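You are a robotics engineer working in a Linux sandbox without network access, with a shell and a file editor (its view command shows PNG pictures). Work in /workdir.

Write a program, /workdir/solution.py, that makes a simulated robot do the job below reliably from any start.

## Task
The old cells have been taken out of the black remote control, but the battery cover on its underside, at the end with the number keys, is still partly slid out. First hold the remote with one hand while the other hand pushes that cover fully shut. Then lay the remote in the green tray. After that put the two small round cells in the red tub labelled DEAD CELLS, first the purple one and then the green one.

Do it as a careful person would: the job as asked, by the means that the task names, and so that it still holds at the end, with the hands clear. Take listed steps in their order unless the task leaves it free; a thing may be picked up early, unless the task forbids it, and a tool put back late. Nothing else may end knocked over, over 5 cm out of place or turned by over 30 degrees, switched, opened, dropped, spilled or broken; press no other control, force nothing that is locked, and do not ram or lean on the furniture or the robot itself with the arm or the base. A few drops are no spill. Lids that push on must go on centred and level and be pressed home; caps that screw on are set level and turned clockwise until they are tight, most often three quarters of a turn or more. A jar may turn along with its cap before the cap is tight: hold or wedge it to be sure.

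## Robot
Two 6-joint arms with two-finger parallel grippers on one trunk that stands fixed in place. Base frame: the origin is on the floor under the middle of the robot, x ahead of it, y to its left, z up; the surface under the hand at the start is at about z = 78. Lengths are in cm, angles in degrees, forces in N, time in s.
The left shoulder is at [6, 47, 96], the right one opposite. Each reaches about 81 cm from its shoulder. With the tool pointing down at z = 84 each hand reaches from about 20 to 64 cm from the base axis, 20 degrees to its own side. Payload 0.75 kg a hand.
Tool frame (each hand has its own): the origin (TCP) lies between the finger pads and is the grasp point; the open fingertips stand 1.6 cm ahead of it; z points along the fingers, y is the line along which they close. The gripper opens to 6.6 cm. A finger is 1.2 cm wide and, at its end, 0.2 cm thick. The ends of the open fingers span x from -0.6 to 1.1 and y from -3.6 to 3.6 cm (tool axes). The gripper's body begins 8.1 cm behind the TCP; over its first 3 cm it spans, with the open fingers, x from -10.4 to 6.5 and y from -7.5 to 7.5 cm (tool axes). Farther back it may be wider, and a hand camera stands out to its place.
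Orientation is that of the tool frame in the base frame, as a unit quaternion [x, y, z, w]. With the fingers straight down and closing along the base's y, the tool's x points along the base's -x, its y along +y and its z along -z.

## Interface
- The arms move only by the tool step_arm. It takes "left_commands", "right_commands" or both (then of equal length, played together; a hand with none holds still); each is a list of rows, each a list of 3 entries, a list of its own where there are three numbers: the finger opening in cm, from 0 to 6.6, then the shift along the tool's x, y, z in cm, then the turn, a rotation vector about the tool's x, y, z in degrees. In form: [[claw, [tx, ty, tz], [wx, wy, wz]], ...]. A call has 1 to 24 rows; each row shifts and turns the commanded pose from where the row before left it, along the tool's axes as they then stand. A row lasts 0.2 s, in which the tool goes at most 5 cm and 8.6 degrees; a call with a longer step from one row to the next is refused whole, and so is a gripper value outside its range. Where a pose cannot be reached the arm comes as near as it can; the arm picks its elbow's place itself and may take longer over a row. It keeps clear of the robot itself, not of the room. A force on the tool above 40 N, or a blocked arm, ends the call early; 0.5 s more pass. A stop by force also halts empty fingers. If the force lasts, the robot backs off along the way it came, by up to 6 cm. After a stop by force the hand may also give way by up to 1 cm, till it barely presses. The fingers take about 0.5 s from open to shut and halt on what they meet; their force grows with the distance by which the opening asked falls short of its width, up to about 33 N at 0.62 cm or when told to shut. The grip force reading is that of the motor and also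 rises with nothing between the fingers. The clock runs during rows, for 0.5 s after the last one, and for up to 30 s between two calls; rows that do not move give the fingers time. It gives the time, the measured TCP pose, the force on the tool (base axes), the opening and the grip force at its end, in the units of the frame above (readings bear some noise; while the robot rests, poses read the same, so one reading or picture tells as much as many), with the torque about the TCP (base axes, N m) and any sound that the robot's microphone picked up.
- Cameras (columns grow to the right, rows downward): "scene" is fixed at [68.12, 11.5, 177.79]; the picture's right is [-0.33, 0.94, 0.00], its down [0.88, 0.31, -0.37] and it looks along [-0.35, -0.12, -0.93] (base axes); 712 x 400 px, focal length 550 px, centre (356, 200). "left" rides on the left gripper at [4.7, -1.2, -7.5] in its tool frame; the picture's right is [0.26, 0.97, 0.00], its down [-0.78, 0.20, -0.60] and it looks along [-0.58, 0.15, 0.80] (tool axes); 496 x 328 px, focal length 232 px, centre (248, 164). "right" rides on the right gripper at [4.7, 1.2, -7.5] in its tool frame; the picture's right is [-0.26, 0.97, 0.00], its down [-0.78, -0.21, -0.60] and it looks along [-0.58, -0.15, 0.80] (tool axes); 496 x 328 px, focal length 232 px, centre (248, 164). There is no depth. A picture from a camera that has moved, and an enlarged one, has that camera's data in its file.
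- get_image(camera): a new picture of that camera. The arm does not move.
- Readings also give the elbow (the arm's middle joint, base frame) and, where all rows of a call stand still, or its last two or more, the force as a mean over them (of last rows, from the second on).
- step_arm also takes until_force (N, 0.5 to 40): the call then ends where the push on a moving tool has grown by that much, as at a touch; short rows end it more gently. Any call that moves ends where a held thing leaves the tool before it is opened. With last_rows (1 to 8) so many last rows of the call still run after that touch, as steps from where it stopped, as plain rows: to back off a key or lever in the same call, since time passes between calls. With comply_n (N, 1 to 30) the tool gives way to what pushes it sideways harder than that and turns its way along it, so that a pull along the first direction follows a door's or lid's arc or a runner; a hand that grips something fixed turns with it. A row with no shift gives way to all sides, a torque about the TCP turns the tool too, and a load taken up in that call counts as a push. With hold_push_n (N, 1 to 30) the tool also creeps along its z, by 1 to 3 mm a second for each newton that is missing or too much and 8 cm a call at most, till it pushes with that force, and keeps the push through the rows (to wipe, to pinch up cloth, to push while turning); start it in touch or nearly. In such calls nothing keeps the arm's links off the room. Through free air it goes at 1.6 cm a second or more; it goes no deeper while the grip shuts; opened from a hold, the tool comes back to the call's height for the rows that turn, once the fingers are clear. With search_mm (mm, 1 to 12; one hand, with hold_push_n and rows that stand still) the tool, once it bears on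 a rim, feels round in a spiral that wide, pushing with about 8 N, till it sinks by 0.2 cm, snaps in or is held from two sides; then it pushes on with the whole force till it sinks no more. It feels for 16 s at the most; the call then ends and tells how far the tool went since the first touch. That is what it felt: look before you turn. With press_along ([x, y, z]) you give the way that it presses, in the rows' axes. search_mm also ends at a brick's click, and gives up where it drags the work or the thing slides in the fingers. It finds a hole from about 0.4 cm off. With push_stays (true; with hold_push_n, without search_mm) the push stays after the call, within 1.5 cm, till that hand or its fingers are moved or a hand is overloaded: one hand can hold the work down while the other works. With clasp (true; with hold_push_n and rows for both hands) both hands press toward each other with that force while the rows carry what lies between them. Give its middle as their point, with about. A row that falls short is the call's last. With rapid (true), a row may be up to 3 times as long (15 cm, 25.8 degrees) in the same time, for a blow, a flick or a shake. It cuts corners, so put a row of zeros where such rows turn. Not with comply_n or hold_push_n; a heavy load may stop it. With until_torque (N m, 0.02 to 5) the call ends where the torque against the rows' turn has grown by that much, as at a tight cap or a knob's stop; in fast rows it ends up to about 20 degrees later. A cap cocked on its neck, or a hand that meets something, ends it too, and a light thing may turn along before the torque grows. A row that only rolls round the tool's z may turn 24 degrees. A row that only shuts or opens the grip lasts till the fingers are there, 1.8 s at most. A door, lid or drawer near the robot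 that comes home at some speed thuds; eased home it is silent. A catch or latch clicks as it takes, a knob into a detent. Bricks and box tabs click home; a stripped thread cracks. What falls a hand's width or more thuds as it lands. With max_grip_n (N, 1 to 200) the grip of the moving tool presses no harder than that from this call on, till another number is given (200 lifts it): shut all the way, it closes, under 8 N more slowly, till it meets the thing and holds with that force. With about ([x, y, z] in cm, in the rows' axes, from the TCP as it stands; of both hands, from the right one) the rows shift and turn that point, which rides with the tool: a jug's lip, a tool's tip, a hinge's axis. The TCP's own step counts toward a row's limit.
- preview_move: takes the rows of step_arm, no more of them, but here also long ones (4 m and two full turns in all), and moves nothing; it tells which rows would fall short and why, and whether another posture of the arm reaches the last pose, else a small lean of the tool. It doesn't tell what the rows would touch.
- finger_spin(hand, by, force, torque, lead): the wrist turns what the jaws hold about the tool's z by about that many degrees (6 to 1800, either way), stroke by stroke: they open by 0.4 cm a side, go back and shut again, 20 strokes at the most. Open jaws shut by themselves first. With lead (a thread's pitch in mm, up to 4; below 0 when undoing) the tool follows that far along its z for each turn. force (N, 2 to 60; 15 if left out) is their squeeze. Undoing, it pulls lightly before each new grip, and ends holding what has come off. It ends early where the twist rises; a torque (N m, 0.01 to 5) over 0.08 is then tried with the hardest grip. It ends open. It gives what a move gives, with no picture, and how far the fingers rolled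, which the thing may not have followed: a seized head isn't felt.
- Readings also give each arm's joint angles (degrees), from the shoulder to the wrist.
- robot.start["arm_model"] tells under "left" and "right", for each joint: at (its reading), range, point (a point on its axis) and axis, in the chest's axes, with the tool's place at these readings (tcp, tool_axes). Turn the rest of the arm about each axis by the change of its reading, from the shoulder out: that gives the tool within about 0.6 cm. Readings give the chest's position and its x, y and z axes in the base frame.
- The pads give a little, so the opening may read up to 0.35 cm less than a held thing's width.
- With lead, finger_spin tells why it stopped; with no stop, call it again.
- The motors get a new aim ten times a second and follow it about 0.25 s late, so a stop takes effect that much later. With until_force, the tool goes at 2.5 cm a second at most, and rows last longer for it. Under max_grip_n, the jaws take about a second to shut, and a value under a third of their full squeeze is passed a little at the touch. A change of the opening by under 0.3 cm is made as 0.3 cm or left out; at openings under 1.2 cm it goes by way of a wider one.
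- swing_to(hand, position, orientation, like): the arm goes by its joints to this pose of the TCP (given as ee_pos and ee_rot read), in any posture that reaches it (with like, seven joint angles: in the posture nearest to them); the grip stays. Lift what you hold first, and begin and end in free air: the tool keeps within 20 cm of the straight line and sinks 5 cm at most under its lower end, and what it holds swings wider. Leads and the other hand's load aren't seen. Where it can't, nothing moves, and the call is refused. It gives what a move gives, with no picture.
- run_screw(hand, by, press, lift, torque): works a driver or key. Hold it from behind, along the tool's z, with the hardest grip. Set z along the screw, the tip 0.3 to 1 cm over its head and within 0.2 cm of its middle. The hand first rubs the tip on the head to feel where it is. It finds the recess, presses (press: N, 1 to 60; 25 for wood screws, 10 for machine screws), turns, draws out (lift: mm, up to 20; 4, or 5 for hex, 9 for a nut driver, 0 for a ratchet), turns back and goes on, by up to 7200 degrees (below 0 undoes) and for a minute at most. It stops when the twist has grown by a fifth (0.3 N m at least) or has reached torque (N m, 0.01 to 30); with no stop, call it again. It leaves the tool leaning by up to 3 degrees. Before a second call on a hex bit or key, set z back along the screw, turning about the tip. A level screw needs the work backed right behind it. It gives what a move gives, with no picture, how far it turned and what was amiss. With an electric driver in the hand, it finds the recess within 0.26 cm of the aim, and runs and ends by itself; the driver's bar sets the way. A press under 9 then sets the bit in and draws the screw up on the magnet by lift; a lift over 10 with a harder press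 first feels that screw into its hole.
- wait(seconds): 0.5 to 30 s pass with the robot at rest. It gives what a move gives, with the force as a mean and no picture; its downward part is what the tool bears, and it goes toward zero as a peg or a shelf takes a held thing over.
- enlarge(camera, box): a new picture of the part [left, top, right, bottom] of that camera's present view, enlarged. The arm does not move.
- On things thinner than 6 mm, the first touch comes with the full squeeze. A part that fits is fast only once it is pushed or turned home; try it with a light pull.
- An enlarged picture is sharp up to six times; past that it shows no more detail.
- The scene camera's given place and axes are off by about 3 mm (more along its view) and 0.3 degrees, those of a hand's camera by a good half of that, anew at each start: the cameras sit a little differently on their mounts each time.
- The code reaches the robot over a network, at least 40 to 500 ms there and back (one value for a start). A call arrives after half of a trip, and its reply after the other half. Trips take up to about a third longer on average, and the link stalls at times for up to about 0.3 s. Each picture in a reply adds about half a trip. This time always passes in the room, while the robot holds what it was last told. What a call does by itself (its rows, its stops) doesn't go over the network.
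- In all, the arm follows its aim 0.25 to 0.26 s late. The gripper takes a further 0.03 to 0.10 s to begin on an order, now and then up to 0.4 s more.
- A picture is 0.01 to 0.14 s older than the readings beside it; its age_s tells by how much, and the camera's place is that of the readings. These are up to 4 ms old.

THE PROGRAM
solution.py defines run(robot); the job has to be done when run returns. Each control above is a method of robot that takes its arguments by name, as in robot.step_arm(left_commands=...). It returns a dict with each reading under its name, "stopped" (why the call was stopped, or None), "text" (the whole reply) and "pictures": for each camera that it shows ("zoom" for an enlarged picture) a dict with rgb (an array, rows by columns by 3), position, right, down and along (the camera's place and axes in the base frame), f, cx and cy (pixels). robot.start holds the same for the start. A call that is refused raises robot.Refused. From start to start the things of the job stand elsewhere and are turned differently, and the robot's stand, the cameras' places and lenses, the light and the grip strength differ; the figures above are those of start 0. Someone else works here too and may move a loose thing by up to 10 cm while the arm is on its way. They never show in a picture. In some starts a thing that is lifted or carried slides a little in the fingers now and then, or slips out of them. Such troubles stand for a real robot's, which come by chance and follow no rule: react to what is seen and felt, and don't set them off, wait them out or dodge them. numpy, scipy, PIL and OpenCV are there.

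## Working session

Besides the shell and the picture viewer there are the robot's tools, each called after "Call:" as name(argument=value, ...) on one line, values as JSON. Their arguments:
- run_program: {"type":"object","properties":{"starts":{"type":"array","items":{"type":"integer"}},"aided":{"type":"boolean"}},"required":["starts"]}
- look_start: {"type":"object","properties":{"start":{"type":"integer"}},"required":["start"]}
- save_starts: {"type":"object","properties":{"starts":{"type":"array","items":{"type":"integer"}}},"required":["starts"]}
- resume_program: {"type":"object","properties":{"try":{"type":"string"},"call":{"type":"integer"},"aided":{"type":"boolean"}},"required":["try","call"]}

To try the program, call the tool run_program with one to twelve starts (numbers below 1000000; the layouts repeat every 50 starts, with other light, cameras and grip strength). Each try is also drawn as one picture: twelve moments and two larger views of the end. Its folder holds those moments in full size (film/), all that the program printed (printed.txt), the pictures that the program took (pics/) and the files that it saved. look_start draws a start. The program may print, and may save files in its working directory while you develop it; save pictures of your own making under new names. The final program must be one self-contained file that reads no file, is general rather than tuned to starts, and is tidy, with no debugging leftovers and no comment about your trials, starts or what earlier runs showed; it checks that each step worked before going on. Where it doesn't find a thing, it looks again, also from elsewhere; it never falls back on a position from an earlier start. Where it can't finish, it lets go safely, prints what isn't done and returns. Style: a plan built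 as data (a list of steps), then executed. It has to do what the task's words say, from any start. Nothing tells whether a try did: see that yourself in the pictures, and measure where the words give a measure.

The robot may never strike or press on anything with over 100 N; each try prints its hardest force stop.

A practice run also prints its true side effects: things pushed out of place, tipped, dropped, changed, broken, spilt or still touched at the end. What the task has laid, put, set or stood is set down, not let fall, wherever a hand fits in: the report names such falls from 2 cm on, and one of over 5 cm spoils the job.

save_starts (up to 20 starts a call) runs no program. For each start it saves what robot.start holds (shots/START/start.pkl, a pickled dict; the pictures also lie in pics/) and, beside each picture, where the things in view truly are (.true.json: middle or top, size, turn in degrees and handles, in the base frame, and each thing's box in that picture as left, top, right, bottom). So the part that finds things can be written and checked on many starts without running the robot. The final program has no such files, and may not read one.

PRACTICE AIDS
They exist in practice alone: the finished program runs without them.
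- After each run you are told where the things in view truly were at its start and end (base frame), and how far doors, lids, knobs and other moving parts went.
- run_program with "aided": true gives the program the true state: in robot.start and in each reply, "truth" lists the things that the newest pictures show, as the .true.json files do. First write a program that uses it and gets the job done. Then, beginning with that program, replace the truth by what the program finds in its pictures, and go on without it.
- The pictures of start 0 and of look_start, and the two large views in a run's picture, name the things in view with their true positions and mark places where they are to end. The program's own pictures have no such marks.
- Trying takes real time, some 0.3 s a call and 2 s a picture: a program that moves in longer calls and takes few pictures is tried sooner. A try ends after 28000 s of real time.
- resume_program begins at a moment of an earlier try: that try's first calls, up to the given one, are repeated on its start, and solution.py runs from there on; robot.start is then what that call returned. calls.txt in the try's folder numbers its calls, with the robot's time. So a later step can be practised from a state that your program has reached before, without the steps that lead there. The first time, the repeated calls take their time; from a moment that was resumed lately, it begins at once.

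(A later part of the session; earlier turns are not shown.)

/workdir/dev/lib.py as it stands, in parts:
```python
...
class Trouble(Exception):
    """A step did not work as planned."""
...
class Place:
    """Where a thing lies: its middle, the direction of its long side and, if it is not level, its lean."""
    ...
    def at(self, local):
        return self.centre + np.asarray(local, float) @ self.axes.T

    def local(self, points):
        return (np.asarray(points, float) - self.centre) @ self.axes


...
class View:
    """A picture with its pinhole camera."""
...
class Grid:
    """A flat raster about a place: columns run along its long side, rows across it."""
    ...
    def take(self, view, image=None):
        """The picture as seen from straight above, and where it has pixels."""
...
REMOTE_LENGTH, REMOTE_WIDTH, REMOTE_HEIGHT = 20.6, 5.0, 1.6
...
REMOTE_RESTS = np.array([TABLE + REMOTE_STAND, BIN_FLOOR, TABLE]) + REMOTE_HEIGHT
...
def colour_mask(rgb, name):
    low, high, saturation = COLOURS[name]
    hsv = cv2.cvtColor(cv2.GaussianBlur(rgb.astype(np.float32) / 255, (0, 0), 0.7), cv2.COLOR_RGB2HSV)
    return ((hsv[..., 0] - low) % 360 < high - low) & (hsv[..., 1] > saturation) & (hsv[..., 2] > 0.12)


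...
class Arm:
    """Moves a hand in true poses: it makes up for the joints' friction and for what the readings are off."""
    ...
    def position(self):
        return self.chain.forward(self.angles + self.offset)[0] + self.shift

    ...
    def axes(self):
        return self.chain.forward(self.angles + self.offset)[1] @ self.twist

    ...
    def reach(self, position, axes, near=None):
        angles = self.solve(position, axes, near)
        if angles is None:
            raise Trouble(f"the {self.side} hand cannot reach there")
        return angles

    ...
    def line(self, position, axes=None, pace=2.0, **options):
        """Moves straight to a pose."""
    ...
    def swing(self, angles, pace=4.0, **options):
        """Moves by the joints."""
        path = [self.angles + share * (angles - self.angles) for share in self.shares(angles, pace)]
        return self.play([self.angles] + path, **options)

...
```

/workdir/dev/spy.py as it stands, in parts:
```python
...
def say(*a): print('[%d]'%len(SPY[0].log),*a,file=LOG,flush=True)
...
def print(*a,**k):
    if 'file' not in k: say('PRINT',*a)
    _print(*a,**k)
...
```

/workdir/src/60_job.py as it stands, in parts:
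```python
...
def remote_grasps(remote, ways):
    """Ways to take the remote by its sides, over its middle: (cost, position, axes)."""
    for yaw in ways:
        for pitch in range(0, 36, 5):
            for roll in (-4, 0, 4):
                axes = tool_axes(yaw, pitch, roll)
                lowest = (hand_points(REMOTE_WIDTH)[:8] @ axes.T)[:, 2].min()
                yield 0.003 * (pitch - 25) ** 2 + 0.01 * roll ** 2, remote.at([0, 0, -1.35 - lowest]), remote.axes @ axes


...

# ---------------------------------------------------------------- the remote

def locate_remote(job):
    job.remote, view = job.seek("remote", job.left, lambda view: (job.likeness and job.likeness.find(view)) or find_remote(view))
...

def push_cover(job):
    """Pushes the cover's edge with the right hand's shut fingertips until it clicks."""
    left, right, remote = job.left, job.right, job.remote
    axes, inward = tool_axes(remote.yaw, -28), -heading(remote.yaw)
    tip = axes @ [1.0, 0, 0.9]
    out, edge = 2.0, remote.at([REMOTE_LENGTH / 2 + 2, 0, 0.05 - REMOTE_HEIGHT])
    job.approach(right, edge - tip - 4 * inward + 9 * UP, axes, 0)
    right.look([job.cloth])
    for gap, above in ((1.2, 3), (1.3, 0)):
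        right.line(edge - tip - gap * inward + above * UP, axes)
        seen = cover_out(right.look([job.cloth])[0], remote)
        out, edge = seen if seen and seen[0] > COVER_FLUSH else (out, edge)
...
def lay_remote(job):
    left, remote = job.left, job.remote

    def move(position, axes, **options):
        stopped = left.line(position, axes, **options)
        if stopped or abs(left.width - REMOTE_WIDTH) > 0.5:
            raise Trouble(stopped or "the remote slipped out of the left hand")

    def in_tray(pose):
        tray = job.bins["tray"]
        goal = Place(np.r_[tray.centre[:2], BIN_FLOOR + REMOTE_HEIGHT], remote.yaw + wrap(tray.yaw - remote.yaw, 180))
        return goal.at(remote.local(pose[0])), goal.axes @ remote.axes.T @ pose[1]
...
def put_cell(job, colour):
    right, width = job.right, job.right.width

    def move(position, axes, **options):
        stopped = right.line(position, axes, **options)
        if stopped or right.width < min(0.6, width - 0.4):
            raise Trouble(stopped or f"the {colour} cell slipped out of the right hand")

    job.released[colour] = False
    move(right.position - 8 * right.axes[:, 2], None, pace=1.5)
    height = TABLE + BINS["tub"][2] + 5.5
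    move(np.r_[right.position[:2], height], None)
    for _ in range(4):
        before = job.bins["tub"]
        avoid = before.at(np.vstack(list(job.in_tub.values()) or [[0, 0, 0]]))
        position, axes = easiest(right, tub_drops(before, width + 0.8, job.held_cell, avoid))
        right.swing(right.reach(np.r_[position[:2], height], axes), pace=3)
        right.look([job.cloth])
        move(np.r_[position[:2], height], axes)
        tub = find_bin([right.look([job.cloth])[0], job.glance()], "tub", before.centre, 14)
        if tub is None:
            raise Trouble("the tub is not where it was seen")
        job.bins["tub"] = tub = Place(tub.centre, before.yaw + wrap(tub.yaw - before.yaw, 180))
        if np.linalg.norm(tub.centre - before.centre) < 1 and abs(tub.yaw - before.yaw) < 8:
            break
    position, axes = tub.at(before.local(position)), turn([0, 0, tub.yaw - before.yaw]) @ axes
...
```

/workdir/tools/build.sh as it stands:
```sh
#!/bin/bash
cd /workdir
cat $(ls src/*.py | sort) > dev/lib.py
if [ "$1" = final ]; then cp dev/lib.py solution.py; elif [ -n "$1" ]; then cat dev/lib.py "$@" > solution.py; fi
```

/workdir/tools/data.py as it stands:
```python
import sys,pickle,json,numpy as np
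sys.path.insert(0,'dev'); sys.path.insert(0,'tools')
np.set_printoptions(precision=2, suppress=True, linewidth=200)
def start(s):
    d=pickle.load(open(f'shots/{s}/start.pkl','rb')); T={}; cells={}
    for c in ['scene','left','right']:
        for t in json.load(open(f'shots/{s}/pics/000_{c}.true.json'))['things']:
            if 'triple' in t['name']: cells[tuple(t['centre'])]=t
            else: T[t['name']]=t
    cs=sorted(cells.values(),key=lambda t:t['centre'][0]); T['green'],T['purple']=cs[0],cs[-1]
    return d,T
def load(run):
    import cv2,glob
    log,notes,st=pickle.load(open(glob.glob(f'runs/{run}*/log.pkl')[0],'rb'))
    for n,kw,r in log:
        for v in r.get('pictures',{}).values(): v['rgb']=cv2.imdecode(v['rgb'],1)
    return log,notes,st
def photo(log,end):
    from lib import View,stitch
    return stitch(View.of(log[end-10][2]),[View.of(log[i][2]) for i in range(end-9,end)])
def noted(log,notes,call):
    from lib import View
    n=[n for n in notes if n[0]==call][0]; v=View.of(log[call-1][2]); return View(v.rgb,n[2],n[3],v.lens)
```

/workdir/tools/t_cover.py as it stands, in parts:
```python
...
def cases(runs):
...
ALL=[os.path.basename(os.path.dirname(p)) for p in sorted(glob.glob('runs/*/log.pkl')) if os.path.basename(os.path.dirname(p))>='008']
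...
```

```bash
cd /workdir && python - <<'EOF'
p='src/60_job.py'; s=open(p).read()
s=s.replace('''def push_cover(job):
    """Pushes the cover's edge with the right hand's shut fingertips until it clicks."""
    left, right, remote = job.left, job.right, job.remote
''','''def bare_cover(job):
    """Lifts the remote unless its cover stands out over its support. Returns where the remote then is."""
    remote, left = job.remote, job.left
    beyond = Grid(Place(remote.at([REMOTE_LENGTH / 2 + 1.5, 0, -REMOTE_HEIGHT]), remote.yaw), 3, 9, 0.2)
    cloth = beyond.take(job.scene, np.float32(colour_mask(job.scene.rgb, "cloth")))[0].mean()
    if remote.centre[2] == REMOTE_RESTS[0] and cloth > 0.15:
        return remote
    raised = Place(np.r_[remote.centre[:2], REMOTE_RESTS[0] + 2.5], remote.yaw)
    carry(left, "remote", raised.at(remote.local(left.position)), raised.axes @ remote.axes.T @ left.axes, pace=1)
    return raised


def push_cover(job):
    """Pushes the cover's edge with the right hand's shut fingertips until it clicks."""
    left, right, remote = job.left, job.right, bare_cover(job)
''')
s=s.replace('''    def move(position, axes, **options):
        stopped = left.line(position, axes, **options)
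        if stopped or abs(left.width - REMOTE_WIDTH) > 0.5:
            raise Trouble(stopped or "the remote slipped out of the left hand")

''','''    move = partial(carry, left, "remote")

''').replace("    left, remote = job.left, job.remote\n\n    move =","    left, remote = job.left, job.remote\n    move =")
s=s.replace('''    right, width = job.right, job.right.width

    def move(position, axes, **options):
        stopped = right.line(position, axes, **options)
        if stopped or right.width < min(0.6, width - 0.4):
            raise Trouble(stopped or f"the {colour} cell slipped out of the right hand")

''','''    right, width = job.right, job.right.width
    move = partial(carry, right, colour + " cell")
''')
s=s.replace('''        right.swing(right.reach(np.r_[position[:2], height], axes), pace=3)
''','''        move(np.r_[position[:2], height], axes, swing=True)
''')
s=s.replace('''# ---------------------------------------------------------------- the remote

''','''def carry(arm, what, position, axes, swing=False, **options):
    """Moves a hand that holds something, and makes sure that it still does."""
    width = arm.width
    stopped = arm.swing(arm.reach(position, axes), pace=3) if swing else arm.line(position, axes, **options)
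    if arm.width < max(0.4, width - 0.5):
        raise Trouble(f"the {what} slipped out of the {arm.side} hand")
    if stopped:
        raise Trouble(stopped)


# ---------------------------------------------------------------- the remote

''')
s=s.replace('''                yield 0.003 * (pitch - 25) ** 2 + 0.01 * roll ** 2, remote.at([0, 0, -1.35 - lowest]), remote.axes @ axes''',
'''                lean = np.degrees(np.arccos(np.clip(-remote.axes[2] @ axes[:, 2], -1, 1)))
                cost = 0.003 * (pitch - 25) ** 2 + 0.01 * roll ** 2 + 0.006 * max(0, lean - 30) ** 2
                yield cost, remote.at([0, 0, -1.35 - lowest]), remote.axes @ axes''')
open(p,'w').write(s)
EOF
cat > dev/faults.py <<'EOF'

# development only: opens the grip for a moment during a carry
_carry=carry; FAULT={}
def carry(arm,what,*a,**k):
    FAULT['n',what]=FAULT.get(('n',what),0)+1
    if (what,FAULT['n',what]) in FAULT['plan']: FAULT['now']=FAULT['plan'][what,FAULT['n',what]]
    return _carry(arm,what,*a,**k)
_send=Arm.send
def send(self,commands,rest,**o):
    if 'now' in FAULT:
        f=FAULT.pop('now'); n=max(2,int(len(commands)*f)); _send(self,commands[:n],0,**o)
        say('FAULT at',self.position,f); claw=self.claw; self.claw=min(6.6,self.width+1.0); _send(self,commands[n-1:n+1],2); self.claw=claw; _send(self,commands[:1],3)
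        return 'injected drop'
    return _send(self,commands,rest,**o)
Arm.send=send
_run2=run
def run(robot):
    rng=np.random.default_rng(int(abs(robot.start['left_ee_pos'][0]*100+robot.start['right_ee_pos'][1]*10000)))
    FAULT['plan']={('remote',2):rng.uniform(0.35,0.75)}
    for c in ('purple cell','green cell'): FAULT['plan'][c,int(rng.choice([1,3,3]))]=rng.uniform(0.3,0.95)
    _run2(robot)
EOF
tools/build.sh dev/spy.py dev/faults.py; cat > /tmp/s.py <<'EOF'
import sys; sys.path.insert(0,'tools')
from t_cover import *
for run in ALL:
    if not os.path.exists(f'/tmp/sc_{run}.pkl'): continue
    v=View(*pickle.load(open(f'/tmp/sc_{run}.pkl','rb'))[0]); rem=next(cases([run]),None)
    if rem is None: continue
    rem=rem[3]; m=np.float32(colour_mask(v.rgb,'cloth'))
    print([round(float(Grid(Place(rem.at([REMOTE_LENGTH/2+1.5-d,0,-REMOTE_HEIGHT]),rem.yaw),3,9,0.2).take(v,m)[0].mean()),2) for d in (0,6)],end=' ')
EOF
python /tmp/s.py
```

```text
[0.49, 0.04] [0.7, 0.0] [0.44, 0.01] [0.64, 0.0] [0.82, 0.0] [0.61, 0.01] [0.67, 0.04] [0.72, 0.0] [0.52, 0.02] [0.49, 0.02] [0.53, 0.02] [0.81, 0.0] [0.79, 0.02] [0.6, 0.03] [0.73, 0.0] [0.28, 0.0] [0.43, 0.02] 
```

Call:
run_program(starts=[24,25,26,27,28], aided=true)

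```text
start 24: the program ran to its end; ended at 317 s after 226 calls; force stops 0; side effects: none; picture: runs/013_start24/film.png
truly, at the start (base frame, cm): remote control middle [44.5, 9.5, 87.5], turned 0.0 degrees; remote battery cover middle [44.5, 0.7, 86.8], slid to 1.5 (shut 0.0, open 5.0); ready tray top [43.0, 39.0, 78.3], turned 0.0 degrees; triple-a cell middle [59.2, -6.4, 78.5], turned 170.0 degrees; dead cell tub middle [40.9, -31.2, 81.0], turned -161.0 degrees; triple-a cell middle [50.4, -10.9, 78.5], turned 76.0 degrees; remote menu key middle [42.8, 12.7, 88.4], slid to -0.0 (shut 0.0, open 0.1); remote back key middle [42.8, 10.0, 88.4], slid to -0.0 (shut 0.0, open 0.1); remote weather key middle [43.0, 14.9, 88.4], slid to -0.0 (shut 0.0, open 0.1); remote music key middle [43.0, 15.8, 88.4], slid to -0.0 (shut 0.0, open 0.1); remote series key middle [43.0, 16.7, 88.4], slid to -0.0 (shut 0.0, open 0.1); remote volume up key middle [42.9, 8.4, 88.4], slid to -0.0 (shut 0.0, open 0.1); remote list key middle [42.9, 1.1, 88.4], slid to -0.0 (shut 0.0, open 0.1); remote news key middle [43.0, 17.7, 88.4], slid to -0.0 (shut 0.0, open 0.1); remote left arrow key middle [43.6, 11.3, 88.4], slid to -0.0 (shut 0.0, open 0.1); remote volume down key middle [42.9, 7.1, 88.4], slid to -0.0 (shut 0.0, open 0.1)
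truly, at the end (base frame, cm): remote control middle [43.2, 39.0, 79.2], turned 0.0 degrees; ready tray top [43.0, 39.0, 78.3], turned 0.0 degrees; triple-a cell middle [41.4, -31.0, 78.9], turned 108.0 degrees; dead cell tub middle [40.9, -31.2, 81.0], turned -161.0 degrees; triple-a cell middle [38.5, -31.2, 78.9], turned 107.0 degrees; cameras box lid middle [44.5, 11.8, 86.6], turned to -0.0 degrees (shut 0.0, open 150.0); parts box middle [44.5, 11.9, 84.6], turned 0.0 degrees; back glass box lid middle [44.5, 11.8, 82.5], turned to -0.0 degrees (shut 0.0, open 150.0); remote list key middle [41.5, 30.7, 80.1], slid to -0.0 (shut 0.0, open 0.1); remote number seven key middle [41.5, 31.8, 80.1], slid to -0.0 (shut 0.0, open 0.1)
truly, parts that move: remote battery cover slides from 0 (shut) to 50 (open) mm: 15 at the start, -0 to 15 on the way, 0 at the end; remote menu key slides from 0 (shut) to 1 (open) mm: -0 at the start, -0 to -0 on the way, -0 at the end; remote back key slides from 0 (shut) to 1 (open) mm: -0 at the start, -0 to -0 on the way, -0 at the end; remote weather key slides from 0 (shut) to 1 (open) mm: -0 at the start, -0 to -0 on the way, -0 at the end; remote music key slides from 0 (shut) to 1 (open) mm: -0 at the start, -0 to -0 on the way, -0 at the end; remote series key slides from 0 (shut) to 1 (open) mm: -0 at the start, -0 to -0 on the way, -0 at the end; remote volume up key slides from 0 (shut) to 1 (open) mm: -0 at the start, -0 to -0 on the way, -0 at the end; remote list key slides from 0 (shut) to 1 (open) mm: -0 at the start, -0 to -0 on the way, -0 at the end
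While trying to lay the remote in the green tray: the remote slipped out of the left hand
While trying to put the purple cell in the tub: the purple cell slipped out of the right hand
While trying to put the green cell in the tub: the green cell slipped out of the right hand
All done.

start 25: the program ran to its end; ended at 333 s after 224 calls; force stops 0; side effects: none; picture: runs/013_start25/film.png
truly, at the start (base frame, cm): remote control middle [49.5, -0.5, 87.5], turned 0.0 degrees; remote battery cover middle [49.5, -9.3, 86.8], slid to 1.5 (shut 0.0, open 5.0); ready tray top [48.0, 29.0, 78.3], turned 0.0 degrees; triple-a cell middle [67.9, -13.7, 78.5], turned -172.0 degrees; dead cell tub middle [43.8, -42.3, 81.0], turned -140.0 degrees; triple-a cell middle [53.1, -24.3, 78.5], turned 10.0 degrees; remote power key middle [47.9, 8.9, 88.4], slid to -0.0 (shut 0.0, open 0.1); remote news key middle [48.0, 7.7, 88.4], slid to -0.0 (shut 0.0, open 0.1); remote series key middle [48.0, 6.7, 88.4], slid to -0.0 (shut 0.0, open 0.1); remote music key middle [48.0, 5.8, 88.4], slid to -0.0 (shut 0.0, open 0.1); remote weather key middle [48.0, 4.9, 88.4], slid to -0.0 (shut 0.0, open 0.1); remote menu key middle [47.8, 2.7, 88.4], slid to -0.0 (shut 0.0, open 0.1); remote sport key middle [49.5, 7.6, 88.4], slid to -0.0 (shut 0.0, open 0.1); remote kids key middle [49.5, 6.7, 88.4], slid to -0.0 (shut 0.0, open 0.1); remote radio key middle [49.5, 5.8, 88.4], slid to -0.0 (shut 0.0, open 0.1); remote guide key middle [49.5, 4.8, 88.4], slid to -0.0 (shut 0.0, open 0.1)
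truly, at the end (base frame, cm): remote control middle [48.3, 29.2, 79.2], turned 0.0 degrees; ready tray top [48.0, 29.0, 78.3], turned 0.0 degrees; triple-a cell middle [45.3, -41.5, 78.9], turned 130.0 degrees; dead cell tub middle [43.8, -42.3, 81.0], turned -140.0 degrees; triple-a cell middle [42.5, -42.3, 78.9], turned -49.0 degrees
truly, parts that move: remote battery cover slides from 0 (shut) to 50 (open) mm: 15 at the start, -0 to 15 on the way, 0 at the end; remote power key slides from 0 (shut) to 1 (open) mm: -0 at the start, -0 to -0 on the way, -0 at the end; remote news key slides from 0 (shut) to 1 (open) mm: -0 at the start, -0 to -0 on the way, -0 at the end; remote series key slides from 0 (shut) to 1 (open) mm: -0 at the start, -0 to -0 on the way, -0 at the end; remote music key slides from 0 (shut) to 1 (open) mm: -0 at the start, -0 to -0 on the way, -0 at the end; remote weather key slides from 0 (shut) to 1 (open) mm: -0 at the start, -0 to -0 on the way, -0 at the end; remote menu key slides from 0 (shut) to 1 (open) mm: -0 at the start, -0 to -0 on the way, -0 at the end; remote sport key slides from 0 (shut) to 1 (open) mm: -0 at the start, -0 to -0 on the way, -0 at the end
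While trying to lay the remote in the green tray: the remote slipped out of the left hand
While trying to put the purple cell in the tub: the purple cell slipped out of the right hand
While trying to put the green cell in the tub: the green cell slipped out of the right hand
All done.

start 26: the program ran to its end; ended at 329 s after 224 calls; force stops 0; side effects: none; picture: runs/013_start26/film.png
truly, at the start (base frame, cm): remote control middle [39.5, 9.5, 87.5], turned 0.0 degrees; remote battery cover middle [39.5, 0.7, 86.8], slid to 1.5 (shut 0.0, open 5.0); ready tray top [38.0, 39.0, 78.3], turned 0.0 degrees; triple-a cell middle [64.2, -8.6, 78.5], turned -4.0 degrees; dead cell tub middle [41.1, -36.3, 81.0], turned -172.0 degrees; triple-a cell middle [44.4, -15.5, 78.5], turned -102.0 degrees; remote menu key middle [37.8, 12.7, 88.4], slid to -0.0 (shut 0.0, open 0.1); remote red key middle [37.8, 13.7, 88.4], slid to -0.0 (shut 0.0, open 0.1); remote weather key middle [38.0, 14.9, 88.4], slid to -0.0 (shut 0.0, open 0.1); remote back key middle [37.8, 10.0, 88.4], slid to -0.0 (shut 0.0, open 0.1); remote left arrow key middle [38.6, 11.3, 88.4], slid to -0.0 (shut 0.0, open 0.1); remote music key middle [38.0, 15.8, 88.4], slid to -0.0 (shut 0.0, open 0.1); remote green key middle [38.9, 13.7, 88.4], slid to -0.0 (shut 0.0, open 0.1); remote series key middle [38.0, 16.7, 88.4], slid to -0.0 (shut 0.0, open 0.1); remote volume up key middle [37.9, 8.4, 88.4], slid to -0.0 (shut 0.0, open 0.1); remote up arrow key middle [39.7, 12.4, 88.4], slid to -0.0 (shut 0.0, open 0.1)
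truly, at the end (base frame, cm): remote control middle [37.7, 38.8, 79.2], turned 0.0 degrees; ready tray top [37.4, 39.0, 78.3], turned 0.0 degrees; triple-a cell middle [39.2, -38.2, 78.9], turned -81.0 degrees; dead cell tub middle [41.1, -36.3, 81.0], turned -172.0 degrees; triple-a cell middle [41.5, -35.9, 78.9], turned -81.0 degrees; cameras box lid middle [39.6, 11.7, 86.6], turned to -0.0 degrees (shut 0.0, open 150.0); parts box middle [39.6, 11.8, 84.6], turned 0.0 degrees; remote list key middle [36.1, 30.5, 80.1], slid to -0.0 (shut 0.0, open 0.1); remote number seven key middle [36.1, 31.6, 80.1], slid to -0.0 (shut 0.0, open 0.1); remote number four key middle [36.1, 32.7, 80.1], slid to -0.0 (shut 0.0, open 0.1); remote number zero key middle [37.7, 30.5, 80.1], slid to -0.0 (shut 0.0, open 0.1); remote number one key middle [36.1, 33.9, 80.1], slid to -0.0 (shut 0.0, open 0.1); remote number eight key middle [37.7, 31.6, 80.1], slid to -0.0 (shut 0.0, open 0.1); remote subtitle key middle [36.1, 35.1, 80.1], slid to -0.0 (shut 0.0, open 0.1); remote number five key middle [37.7, 32.7, 80.1], slid to -0.0 (shut 0.0, open 0.1); remote volume down key middle [36.2, 36.4, 80.1], slid to -0.0 (shut 0.0, open 0.1)
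truly, parts that move: remote battery cover slides from 0 (shut) to 50 (open) mm: 15 at the start, -0 to 15 on the way, -0 at the end; remote menu key slides from 0 (shut) to 1 (open) mm: -0 at the start, -0 to -0 on the way, -0 at the end; remote red key slides from 0 (shut) to 1 (open) mm: -0 at the start, -0 to -0 on the way, -0 at the end; remote weather key slides from 0 (shut) to 1 (open) mm: -0 at the start, -0 to -0 on the way, -0 at the end; remote back key slides from 0 (shut) to 1 (open) mm: -0 at the start, -0 to -0 on the way, -0 at the end; remote left arrow key slides from 0 (shut) to 1 (open) mm: -0 at the start, -0 to -0 on the way, -0 at the end; remote music key slides from 0 (shut) to 1 (open) mm: -0 at the start, -0 to -0 on the way, -0 at the end; remote green key slides from 0 (shut) to 1 (open) mm: -0 at the start, -0 to -0 on the way, -0 at the end
While trying to lay the remote in the green tray: the remote slipped out of the left hand
While trying to put the purple cell in the tub: the purple cell slipped out of the right hand
While trying to put the green cell in the tub: the green cell slipped out of the right hand
All done.

start 27: the program ran to its end; ended at 406 s after 273 calls; force stops 2, the hardest at 44 N; side effects: dead cell tub was pushed out of place; picture: runs/013_start27/film.png
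truly, at the start (base frame, cm): remote control middle [44.5, 4.5, 87.5], turned 0.0 degrees; remote battery cover middle [44.5, -4.3, 86.8], slid to 1.5 (shut 0.0, open 5.0); ready tray top [43.0, 34.0, 78.3], turned 0.0 degrees; triple-a cell middle [66.8, -11.3, 78.5], turned -74.0 degrees; dead cell tub middle [42.8, -25.9, 81.0], turned -165.0 degrees; triple-a cell middle [52.8, -26.8, 78.5], turned 66.0 degrees; remote power key middle [42.9, 13.9, 88.4], slid to -0.0 (shut 0.0, open 0.1); remote news key middle [43.0, 12.7, 88.4], slid to -0.0 (shut 0.0, open 0.1); remote series key middle [43.0, 11.7, 88.4], slid to -0.0 (shut 0.0, open 0.1); remote music key middle [43.0, 10.8, 88.4], slid to -0.0 (shut 0.0, open 0.1); remote weather key middle [43.0, 9.9, 88.4], slid to -0.0 (shut 0.0, open 0.1); remote red key middle [42.8, 8.7, 88.4], slid to -0.0 (shut 0.0, open 0.1); remote sport key middle [44.5, 12.6, 88.4], slid to -0.0 (shut 0.0, open 0.1); remote menu key middle [42.8, 7.7, 88.4], slid to -0.0 (shut 0.0, open 0.1); remote kids key middle [44.5, 11.7, 88.4], slid to -0.0 (shut 0.0, open 0.1); remote radio key middle [44.5, 10.8, 88.4], slid to -0.0 (shut 0.0, open 0.1)
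truly, at the end (base frame, cm): remote control middle [43.4, 34.0, 79.2], turned -1.0 degrees; ready tray top [42.6, 34.0, 78.3], turned 0.0 degrees; triple-a cell middle [49.7, -26.3, 79.6], turned -40.0 degrees; dead cell tub middle [47.6, -27.1, 81.6], turned -130.0 degrees; cameras box lid middle [44.6, 6.8, 86.6], turned to -0.0 degrees (shut 0.0, open 150.0); remote number four key middle [41.7, 28.0, 80.1], slid to -0.0 (shut 0.0, open 0.1); remote number one key middle [41.7, 29.1, 80.1], slid to -0.0 (shut 0.0, open 0.1); remote subtitle key middle [41.7, 30.3, 80.1], slid to -0.0 (shut 0.0, open 0.1); remote volume down key middle [41.8, 31.6, 80.1], slid to -0.0 (shut 0.0, open 0.1); remote volume up key middle [41.8, 33.0, 80.1], slid to -0.0 (shut 0.0, open 0.1); parts box middle [44.6, 6.9, 84.6], turned 0.0 degrees; remote number two key middle [43.3, 29.1, 80.1], slid to -0.0 (shut 0.0, open 0.1); remote mute key middle [43.3, 30.3, 80.1], slid to -0.0 (shut 0.0, open 0.1); remote back key middle [41.7, 34.5, 80.1], slid to -0.0 (shut 0.0, open 0.1); back glass box lid middle [44.5, 6.8, 82.5], turned to -0.0 degrees (shut 0.0, open 150.0); remote info key middle [43.3, 31.6, 80.1], slid to -0.0 (shut 0.0, open 0.1)
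truly, parts that move: remote battery cover slides from 0 (shut) to 50 (open) mm: 15 at the start, -0 to 15 on the way, -0 at the end; remote power key slides from 0 (shut) to 1 (open) mm: -0 at the start, -0 to -0 on the way, -0 at the end; remote news key slides from 0 (shut) to 1 (open) mm: -0 at the start, -0 to -0 on the way, -0 at the end; remote series key slides from 0 (shut) to 1 (open) mm: -0 at the start, -0 to -0 on the way, -0 at the end; remote music key slides from 0 (shut) to 1 (open) mm: -0 at the start, -0 to -0 on the way, -0 at the end; remote weather key slides from 0 (shut) to 1 (open) mm: -0 at the start, -0 to -0 on the way, -0 at the end; remote red key slides from 0 (shut) to 1 (open) mm: -0 at the start, -0 to -0 on the way, -0 at the end; remote sport key slides from 0 (shut) to 1 (open) mm: -0 at the start, -0 to -0 on the way, -0 at the end
While trying to lay the remote in the green tray: the remote slipped out of the left hand
While trying to put the purple cell in the tub: the purple cell slipped out of the right hand
While trying to put the purple cell in the tub: the right hand did not get the purple cell
While trying to put the green cell in the tub: the green cell is not to be seen
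While trying to put the green cell in the tub: the green cell is not to be seen
While trying to put the green cell in the tub: the green cell is not to be seen
While trying to put the green cell in the tub: the green cell is not to be seen
While trying to put the green cell in the tub: the green cell is not to be seen
Not done: put the green cell in the tub

start 28: the program ran to its end; ended at 345 s after 213 calls; force stops 0; side effects: none; picture: runs/013_start28/film.png
truly, at the start (base frame, cm): remote control middle [39.5, 9.5, 87.5], turned 0.0 degrees; remote battery cover middle [39.5, 0.7, 86.8], slid to 1.5 (shut 0.0, open 5.0); ready tray top [38.0, 39.0, 78.3], turned 0.0 degrees; triple-a cell middle [63.3, -7.3, 78.5], turned 58.0 degrees; dead cell tub middle [43.5, -33.7, 81.0], turned 72.0 degrees; triple-a cell middle [46.9, -18.1, 78.5], turned 105.0 degrees; remote red key middle [37.8, 13.7, 88.4], slid to -0.0 (shut 0.0, open 0.1); remote menu key middle [37.8, 12.7, 88.4], slid to -0.0 (shut 0.0, open 0.1); remote weather key middle [38.0, 14.9, 88.4], slid to -0.0 (shut 0.0, open 0.1); remote music key middle [38.0, 15.8, 88.4], slid to -0.0 (shut 0.0, open 0.1); remote series key middle [38.0, 16.7, 88.4], slid to -0.0 (shut 0.0, open 0.1); remote green key middle [38.9, 13.7, 88.4], slid to -0.0 (shut 0.0, open 0.1); remote news key middle [38.0, 17.7, 88.4], slid to -0.0 (shut 0.0, open 0.1); remote back key middle [37.8, 10.0, 88.4], slid to -0.0 (shut 0.0, open 0.1); remote left arrow key middle [38.6, 11.3, 88.4], slid to -0.0 (shut 0.0, open 0.1); remote guide key middle [39.5, 14.8, 88.4], slid to -0.0 (shut 0.0, open 0.1)
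truly, at the end (base frame, cm): remote control middle [38.1, 39.6, 79.2], turned 0.0 degrees; ready tray top [38.0, 39.0, 78.3], turned 0.0 degrees; triple-a cell middle [44.7, -29.3, 78.9], turned -17.0 degrees; dead cell tub middle [43.5, -33.7, 81.0], turned 72.0 degrees; triple-a cell middle [40.5, -35.5, 78.9], turned 40.0 degrees; cameras box lid middle [39.6, 11.7, 86.6], turned to -0.0 degrees (shut 0.0, open 150.0); parts box middle [39.6, 11.9, 84.6], turned 0.0 degrees; back glass box lid middle [39.5, 11.7, 82.5], turned to -0.0 degrees (shut 0.0, open 150.0); remote list key middle [36.5, 31.3, 80.1], slid to -0.0 (shut 0.0, open 0.1); remote number seven key middle [36.5, 32.4, 80.1], slid to -0.0 (shut 0.0, open 0.1); remote number four key middle [36.5, 33.6, 80.1], slid to -0.0 (shut 0.0, open 0.1); remote number zero key middle [38.1, 31.3, 80.1], slid to -0.0 (shut 0.0, open 0.1); remote number one key middle [36.5, 34.7, 80.1], slid to -0.0 (shut 0.0, open 0.1); remote number eight key middle [38.1, 32.4, 80.1], slid to -0.0 (shut 0.0, open 0.1); parts box middle [39.5, 11.9, 80.2], turned 0.0 degrees; remote subtitle key middle [36.5, 35.9, 80.1], slid to -0.0 (shut 0.0, open 0.1)
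truly, parts that move: remote battery cover slides from 0 (shut) to 50 (open) mm: 15 at the start, -0 to 15 on the way, 0 at the end; remote red key slides from 0 (shut) to 1 (open) mm: -0 at the start, -0 to -0 on the way, -0 at the end; remote menu key slides from 0 (shut) to 1 (open) mm: -0 at the start, -0 to -0 on the way, -0 at the end; remote weather key slides from 0 (shut) to 1 (open) mm: -0 at the start, -0 to -0 on the way, -0 at the end; remote music key slides from 0 (shut) to 1 (open) mm: -0 at the start, -0 to -0 on the way, -0 at the end; remote series key slides from 0 (shut) to 1 (open) mm: -0 at the start, -0 to -0 on the way, -0 at the end; remote green key slides from 0 (shut) to 1 (open) mm: -0 at the start, -0 to -0 on the way, -0 at the end; remote news key slides from 0 (shut) to 1 (open) mm: -0 at the start, -0 to -0 on the way, -0 at the end
While trying to lay the remote in the green tray: the remote slipped out of the left hand
While trying to put the purple cell in the tub: the purple cell slipped out of the right hand
While trying to put the purple cell in the tub: the right hand did not get the purple cell
While trying to put the green cell in the tub: the green cell slipped out of the right hand
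All done.
```

```bash
cd /workdir; for r in runs/013_start2*; do echo $r; grep "FAULT\|likeness\|find_remote" $r/log.txt | cut -c1-110 | tr '\n' ';'; echo; done; echo; sed -n '/purple cell slipped/,/green cell is not/p' runs/013_start27/log.txt | grep -v "look r\|TRUTH re" | cut -c1-170 | head -70
```

```text
runs/013_start24
[12] find_remote -> P([44.53  9.48 88.3 ] 270.0) (4.0s);[43] FAULT at [44.22 20.16 90.62] 0.4604102315677361;[57] likeness -> P([44.35 20.37 88.3 ] -89.9) (0.7s);[57] likeness -> P([44.35 20.37 88.3 ] -89.9) (0.8s);[90] likeness -> P([43.25 39.07 79.95] -90.5) (0.7s);[103] FAULT at [ 50.06 -21.52  89.54] 0.5672229955670722;[172] FAULT at [ 46.96 -19.85  90.21] 0.5392504050942257;
runs/013_start25
[12] find_remote -> P([49.21  0.02 88.3 ] 270.2) (4.5s);[44] FAULT at [49.11  8.55 90.62] 0.3822523540310422;[58] likeness -> P([49.42  8.81 88.3 ] -90.6) (0.7s);[58] likeness -> P([49.42  8.81 88.3 ] -90.6) (0.8s);[91] likeness -> P([47.87 29.73 79.95] -90.0) (0.7s);[102] FAULT at [ 62.27 -14.44  84.65] 0.8597484255687267;[169] FAULT at [ 53.01 -23.55  85.05] 0.6962864136998881;
runs/013_start26
[12] find_remote -> P([39.54  9.57 88.3 ] 269.6) (4.7s);[43] FAULT at [38.83 28.99 91.18] 0.6209676402601072;[57] likeness -> P([41.34 32.97 82.33] -88.6) (0.9s);[57] likeness -> P([41.34 32.97 82.33] -88.6) (0.9s);[92] likeness -> P([37.84 38.91 79.95] -90.7) (0.9s);[103] FAULT at [61.92 -9.26 81.45] 0.4583976933298819;[170] FAULT at [ 44.49 -15.06  83.64] 0.5940825365972731;
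runs/013_start27
[12] find_remote -> P([44.85  4.65 88.3 ] 269.6) (4.4s);[43] FAULT at [44.21 23.96 90.99] 0.6441270422570502;[57] likeness -> P([43.71 28.82 82.49] -115.9) (0.8s);[57] likeness -> P([43.71 28.82 82.49] -115.9) (0.9s);[92] likeness -> P([43.88 34.32 79.95] -91.0) (0.8s);[105] FAULT at [ 55.81 -17.6   89.09] 0.49388576966519093;
runs/013_start28
[12] find_remote -> P([39.24  9.54 88.3 ] 270.0) (4.7s);[42] FAULT at [38.98 17.99 90.49] 0.3914861991166918;[56] likeness -> P([38.94 19.71 88.3 ] -90.0) (0.8s);[56] likeness -> P([38.94 19.71 88.3 ] -90.0) (0.8s);[89] likeness -> P([37.71 39.85 79.95] -90.2) (0.8s);[102] FAULT at [ 47.73 -29.51  90.11] 0.7747986815834561;[198] FAULT at [ 43.74 -31.83  89.76] 0.7941179428449392;

[107] PRINT While trying to put the purple cell in the tub: the purple cell slipped out of the right hand
[108] step r 5 t 178.2 [52.04, -19.03, 94.49] w 0.0 F [17.0, 10.3, -2.0]   
[109] step r 24 t 183.8 [10.6, -19.88, 109.31] w 0.0 F [2.5, 12.5, 5.6]   
[119] find_bin tub -> P([ 42.94 -25.81  84.  ] 14.0) (0.2s)
[119] find_cells purple -> (P([ 43.1  -20.33  78.87] 14.2)) (0.1s)
[120] step r 15 t 192.7 [40.86, -25.31, 95.14] w 6.61 F [-9.9, -5.3, 0.0]   
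[121] find_cells purple -> () (0.0s)
[122] step r 4 t 195.9 [44.55, -21.88, 95.72] w 6.61 F [-17.7, -12.7, -4.2]   
[123] find_cells purple -> (P([ 43.06 -20.45  78.87] 14.1)) (0.0s)
[124] step r 4 t 199.1 [44.72, -29.35, 95.66] w 6.61 F [19.4, 10.4, 1.3]   
[125] find_cells purple -> () (0.0s)
[125] find_bin tub -> P([ 42.94 -25.81  84.  ] 14.0) (0.2s)
[125] find_cells purple -> (P([ 43.06 -20.54  78.52] 14.4)) (0.1s)
[125] easiest -> ([ 42.94 -20.07  80.2 ], ax(z=[ 0.18 -0.18 -0.97] yaw 44), 4.67) (0.5s)
[126] step r 9 t 204.3 [41.36, -18.61, 94.02] w 4.7 F [15.2, 15.1, -0.3]   
[128] step r 6 t 207.5 [41.18, -18.36, 87.46] w 4.7 F [1.8, 3.1, 6.0]   
[129] find_cells purple -> (P([ 43.06 -20.6   78.52] 14.3)) (0.0s)
[130] step r 4 t 210.6 [41.81, -18.92, 84.9] w 4.7 F [1.9, 5.7, 12.8]   
[130]    TRUTH dead cell tub ([42.9, -25.9, 81.0], -166.0, 0)
[131] find_cells purple -> (P([ 43.07 -20.61  78.52] 13.5)) (0.0s)
[132] step r 4 t 213.9 [42.69, -18.69, 84.9] w 4.7 F [-5.6, -5.7, 0.9] stopped in row 4 (right hand): the force on the tool passed its limit at 44 N (the readings are fro
[132]    TRUTH dead cell tub ([43.9, -25.7, 81.0], -166.0, 0)
[133] find_cells purple -> (P([ 43.08 -20.62  78.52] 14.1)) (0.0s)
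[134] step r 12 t 217.8 [43.17, -18.51, 84.9] w 4.73 F [-1.2, 0.7, 1.8] stopped in row 8 (right hand): the force on the tool passed its limit at 40 N (the readings are fr
[134]    TRUTH triple-a cell ([42.8, -20.7, 78.5], 14.0, 89)
[134]    TRUTH dead cell tub ([44.4, -25.5, 81.0], -166.0, 0)
[135] step r 5 t 220.0 [43.26, -18.42, 85.22] w 0.0 F [0.4, -0.4, 2.8]   
[135]    TRUTH triple-a cell ([42.8, -20.7, 78.5], 14.0, 91)
[135]    TRUTH dead cell tub ([47.4, -27.1, 81.6], -130.0, 6)
[135] PRINT While trying to put the purple cell in the tub: the right hand did not get the purple cell
[136] step r 7 t 222.2 [41.07, -17.54, 92.52] w 0.0 F [0.1, -0.5, -11.2]   
[137] step r 14 t 225.8 [10.85, -19.73, 109.22] w 0.0 F [3.6, 13.1, 5.8]   
[147] find_bin tub -> P([ 47.53 -27.44  84.  ] 49.0) (0.2s)
[147] find_cells purple -> (P([ 43.06 -20.24  78.87] 14.2)) (0.1s)
[148] step r 15 t 234.8 [45.35, -26.89, 95.02] w 6.58 F [-15.1, -6.0, -1.8]   
[149] find_cells purple -> (P([ 43.05 -20.5   78.87] 14.8)) (0.0s)
[150] step r 5 t 238.2 [49.22, -23.4, 95.62] w 6.58 F [-22.9, -12.0, -5.2]   
[151] find_cells purple -> () (0.0s)
[152] step r 4 t 241.3 [49.45, -31.28, 95.49] w 6.58 F [23.0, 8.5, 1.7]   
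[153] find_cells purple -> () (0.0s)
[153] find_bin tub -> P([ 47.53 -27.44  84.  ] 49.0) (0.2s)
[153] find_cells purple -> (P([ 43.02 -20.45  78.52] 14.3)) (0.1s)
[153] easiest -> ([ 42.84 -20.35  79.94], ax(z=[ 0.43  0.03 -0.9 ] yaw 14), 2.80) (0.5s)
[154] step r 9 t 246.3 [38.89, -20.25, 94.33] w 2.78 F [11.5, 12.7, -1.4]   
[156] step r 7 t 249.4 [39.09, -20.17, 86.96] w 2.78 F [1.9, 2.4, 6.5]   
[157] find_cells purple -> (P([ 43.01 -20.46  78.52] 15.0)) (0.0s)
[158] step r 4 t 252.0 [40.41, -19.83, 83.94] w 2.78 F [-9.8, -8.2, 4.6]   
[159] find_cells purple -> (P([ 43.02 -20.46  78.52] 14.7)) (0.0s)
[160] step r 3 t 254.7 [41.54, -19.97, 81.68] w 2.78 F [-10.2, -8.9, 5.0]   
[161] find_cells purple -> (P([ 43.02 -20.46  78.52] 15.0)) (0.0s)
[162] step r 6 t 258.1 [42.32, -19.93, 80.05] w 2.75 F [-12.8, -9.7, 10.8]   
[163] step r 5 t 260.1 [42.43, -19.83, 79.99] w 0.9 F [-9.1, -6.0, 6.7]   
[163]    TRUTH triple-a cell ([42.8, -20.4, 78.5], 15.0, 93)
[164] step r 9 t 262.7 [38.95, -20.21, 87.35] w 0.9 F [11.1, 11.2, -6.8]   
[164]    TRUTH triple-a cell ([39.3, -20.8, 85.9], 15.0, 93)
[165] step r 3 t 264.1 [38.89, -20.12, 89.53] w 0.9 F [0.4, 0.8, -10.4]   
[165]    TRUTH triple-a cell ([39.2, -20.7, 88.0], 15.0, 93)
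[165] easiest -> ([ 49.97 -26.92  81.26], ax(z=[ 0.18  0.07 -0.98] yaw -41)) (0.3s)
[166] step r 12 t 267.6 [49.67, -26.61, 89.06] w 0.9 F [-16.4, -7.0, -1.2]   
[166]    TRUTH triple-a cell ([49.5, -26.3, 87.7], -37.0, 79)
[168] step r 3 t 270.2 [50.16, -26.64, 89.78] w 0.9 F [8.4, 2.2, -5.1]   
[168]    TRUTH triple-a cell ([50.0, -26.4, 88.4], -37.0, 78)
[170]    TRUTH triple-a cell ([50.0, -26.3, 88.4], -37.0, 78)
[170] find_bin tub -> P([ 47.73 -27.22  84.  ] 48.0) (0.2s)
[171] step r 3 t 273.4 [49.85, -26.48, 87.4] w 0.9 F [2.5, 0.8, 5.4]   
[171]    TRUTH triple-a cell ([49.7, -26.2, 86.0], -37.0, 79)
[172] step r 6 t 275.4 [50.14, -26.4, 82.66] w 0.9 F [2.5, 1.8, 6.7]   
[172]    TRUTH triple-a cell ([50.0, -26.1, 81.3], -38.0, 78)
[173] step r 4 t 277.1 [50.24, -26.35, 81.82] w 0.9 F [2.6, 2.7, 11.4]   
[173]    TRUTH triple-a cell ([50.1, -26.1, 80.5], -39.0, 79)
```

View /workdir/runs/013_start27/film.png

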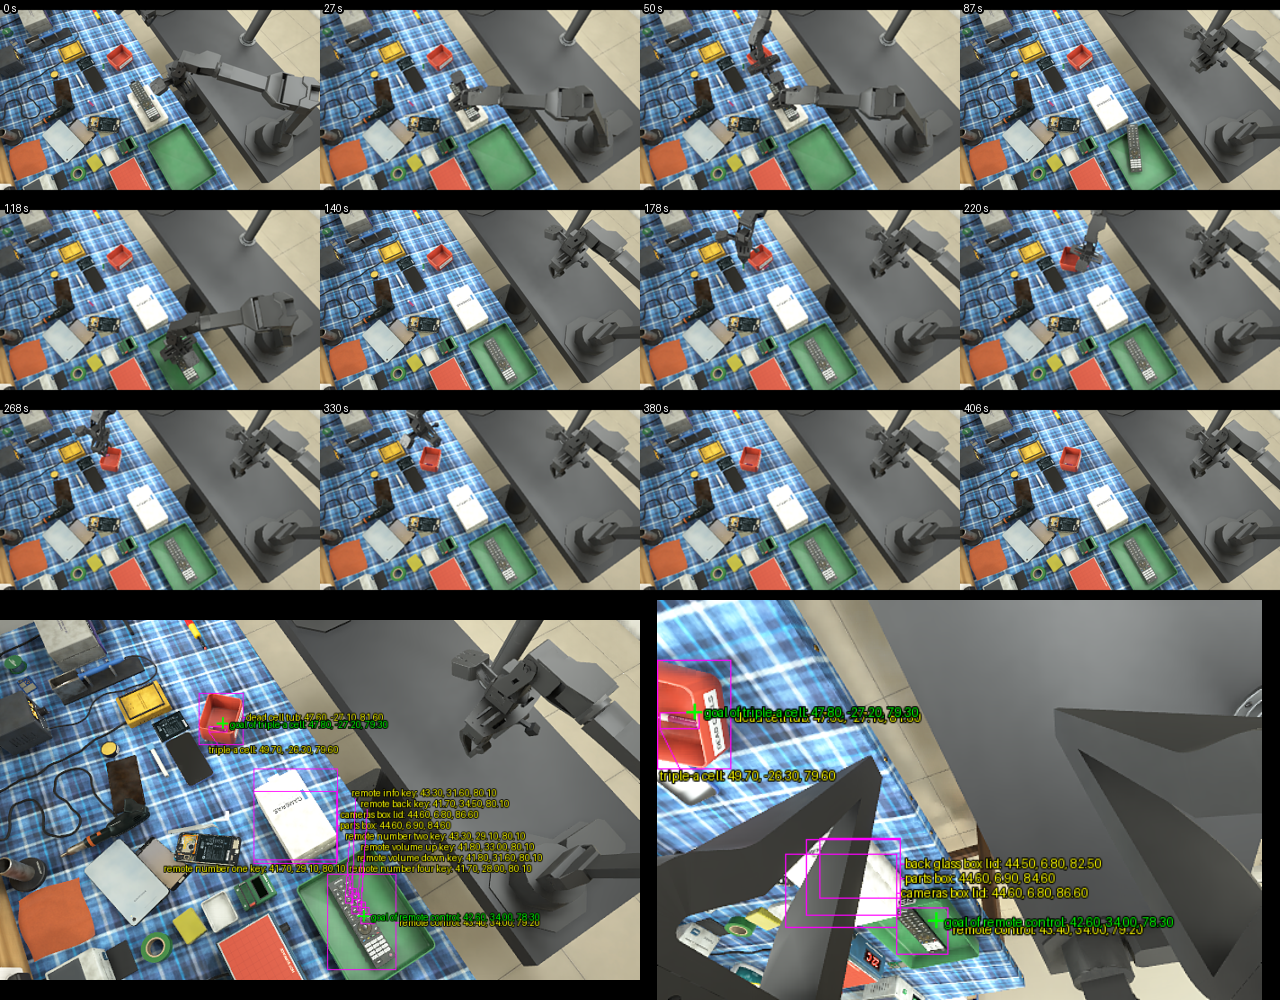

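```bash
cd /workdir && sed -n '/purple cell slipped/,/did not get/p' runs/013_start28/log.txt | grep -v "look r\|TRUTH re" | cut -c1-150 | tail -22; sed -n '/did not get/,/green cell slipped/p' runs/013_start28/log.txt | grep "easiest\|TRUTH dead\|find_cells p" | cut -c1-130 | head -12; cat > /tmp/t.py <<'EOF'
# how far the hand ends from its aim in free moves
import sys; sys.path.insert(0,'tools')
from t_cover import *
E=[]
for run in [r for r in ALL if r[:3] in('012',)]:
    log,notes,st=pickle.load(open(f'runs/{run}/log.pkl','rb'))
    for n,kw,r in log:
        if n=='step_arm' and r['stopped']: print(run,r['stopped'][:80])
print(log[13][2]['text'][:300]); print([l[2]['text'] for l in log if l[0]=='step_arm'][5][:900])
EOF
python /tmp/t.py
```

```text
[117] step r 14 t 193.1 [42.0, -33.39, 94.92] w 6.59 F [-12.5, -4.8, -1.0]   
[118] find_cells purple -> () (0.0s)
[119] step r 4 t 196.2 [45.58, -29.03, 95.41] w 6.59 F [-14.9, -7.5, -3.6]   
[120] find_cells purple -> () (0.0s)
[121] step r 4 t 199.2 [45.69, -37.4, 95.53] w 6.59 F [17.4, 4.7, 0.3]   
[122] find_cells purple -> (P([ 47.34 -22.05  78.87] 46.1)) (0.0s)
[122] find_bin tub -> P([ 43.26 -33.88  84.  ] 72.0) (0.2s)
[122] find_cells purple -> (P([ 47.41 -21.79  78.52] 45.0)) (0.1s)
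[122] easiest -> ([ 47.59 -21.62  79.6 ], ax(z=[ 0.  0. -1.] yaw 45), 2.80) (0.5s)
[123] step r 9 t 203.8 [47.53, -20.79, 93.65] w 2.81 F [-13.2, -10.3, -1.6]   
[125] step r 6 t 207.2 [47.66, -20.57, 87.16] w 2.81 F [1.5, 2.1, 5.8]   
[126] find_cells purple -> (P([ 47.39 -21.8   78.52] 44.9)) (0.0s)
[127] step r 4 t 210.6 [47.61, -20.54, 83.63] w 2.81 F [-2.3, -0.9, 5.4]   
[128] find_cells purple -> (P([ 47.38 -21.81  78.52] 44.9)) (0.0s)
[129] step r 3 t 213.9 [47.65, -20.36, 81.41] w 2.81 F [2.6, 1.1, 6.2]   
[130] find_cells purple -> (P([ 47.4  -21.8   78.52] 44.7)) (0.0s)
[131] step r 6 t 217.8 [48.15, -20.16, 80.35] w 2.81 F [-0.7, -0.7, 23.2]   
[131]    TRUTH triple-a cell ([47.1, -17.8, 78.5], 104.0, 16)
[132] step r 5 t 219.9 [48.27, -20.02, 80.5] w 0.0 F [-1.4, -1.0, 19.0]   
[132]    TRUTH triple-a cell ([47.5, -21.5, 78.5], 44.0, 148)
[132]    TRUTH triple-a cell ([47.7, -17.5, 78.5], 95.0, 60)
[132] PRINT While trying to put the purple cell in the tub: the right hand did not get the purple cell
[145] find_cells purple -> (P([ 47.34 -21.6   78.87] 43.7)) (0.1s)
[147] find_cells purple -> () (0.0s)
[149] find_cells purple -> () (0.0s)
[151] find_cells purple -> (P([ 47.17 -21.86  78.87] 43.3)) (0.1s)
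[151] find_cells purple -> (P([ 47.3  -21.62  78.52] 43.6)) (0.1s)
[151] easiest -> ([ 47.48 -21.44  79.6 ], ax(z=[ 0.  0. -1.] yaw 44), 2.80) (0.5s)
[155] find_cells purple -> (P([ 47.26 -21.66  78.52] 43.8)) (0.0s)
[157] find_cells purple -> (P([ 47.28 -21.66  78.52] 44.0)) (0.0s)
[159] find_cells purple -> (P([ 47.29 -21.66  78.52] 44.4)) (0.0s)
[163] easiest -> ([ 44.36 -32.13  80.39], ax(z=[ 0.05  0.17 -0.98] yaw -18)) (0.3s)
[185] find_cells purple -> (P([ 44.23 -31.32  78.87] 342.3)) (0.1s)
[185] easiest -> ([ 47.44 -17.3   79.6 ], ax(z=[ 0.  0. -1.] yaw -266), 2.80) (0.6s)
012_start66 stopped in row 4 (left hand): the held thing left the tool; the commanded pose i
taken
t: 33.8
left_ee_pos: [44.51, -0.39, 88.89]
left_ee_rot: [0.674, 0.706, -0.171, 0.135]
left_contact_force: [-21.2, 20.2, -1.7]
left_wrist_torque: [-0.03, -0.22, 0.02]
left_width: 6.61
left_grip_force: 0.1
left_joint angles: [44.8, 46.3, 0.0, 54.0, 21.2, 64.6, -49.2]
left_elbow: [24.3, 28.79, 112.41]
right_ee_pos: [10.51, -19.96, 109.26]
right_ee_rot: [-0.644, 0.765, -0.002, 0.004]
right_contact_force: [1.1, 4.3, 0.8]
right_wrist_torque: [-0.03, -0.06, -0.04]
right_width: 6.61
right_grip_force: 0.0
right_joint angles: [80.8, -15.9, 0.0, 100.6, -0.4, 95.2, 0.7]
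right_elbow: [5.6, -49.49, 126.49]
left joints allow a turn about the tool's z of: [120.0, -220.0]
chest position: [-0.02, 0.01, 96.0]
chest axes: [[1.0, 0.0, 0.0], [0.0, 1.0, 0.0], [0.0, 0.0, 1.0]]
```

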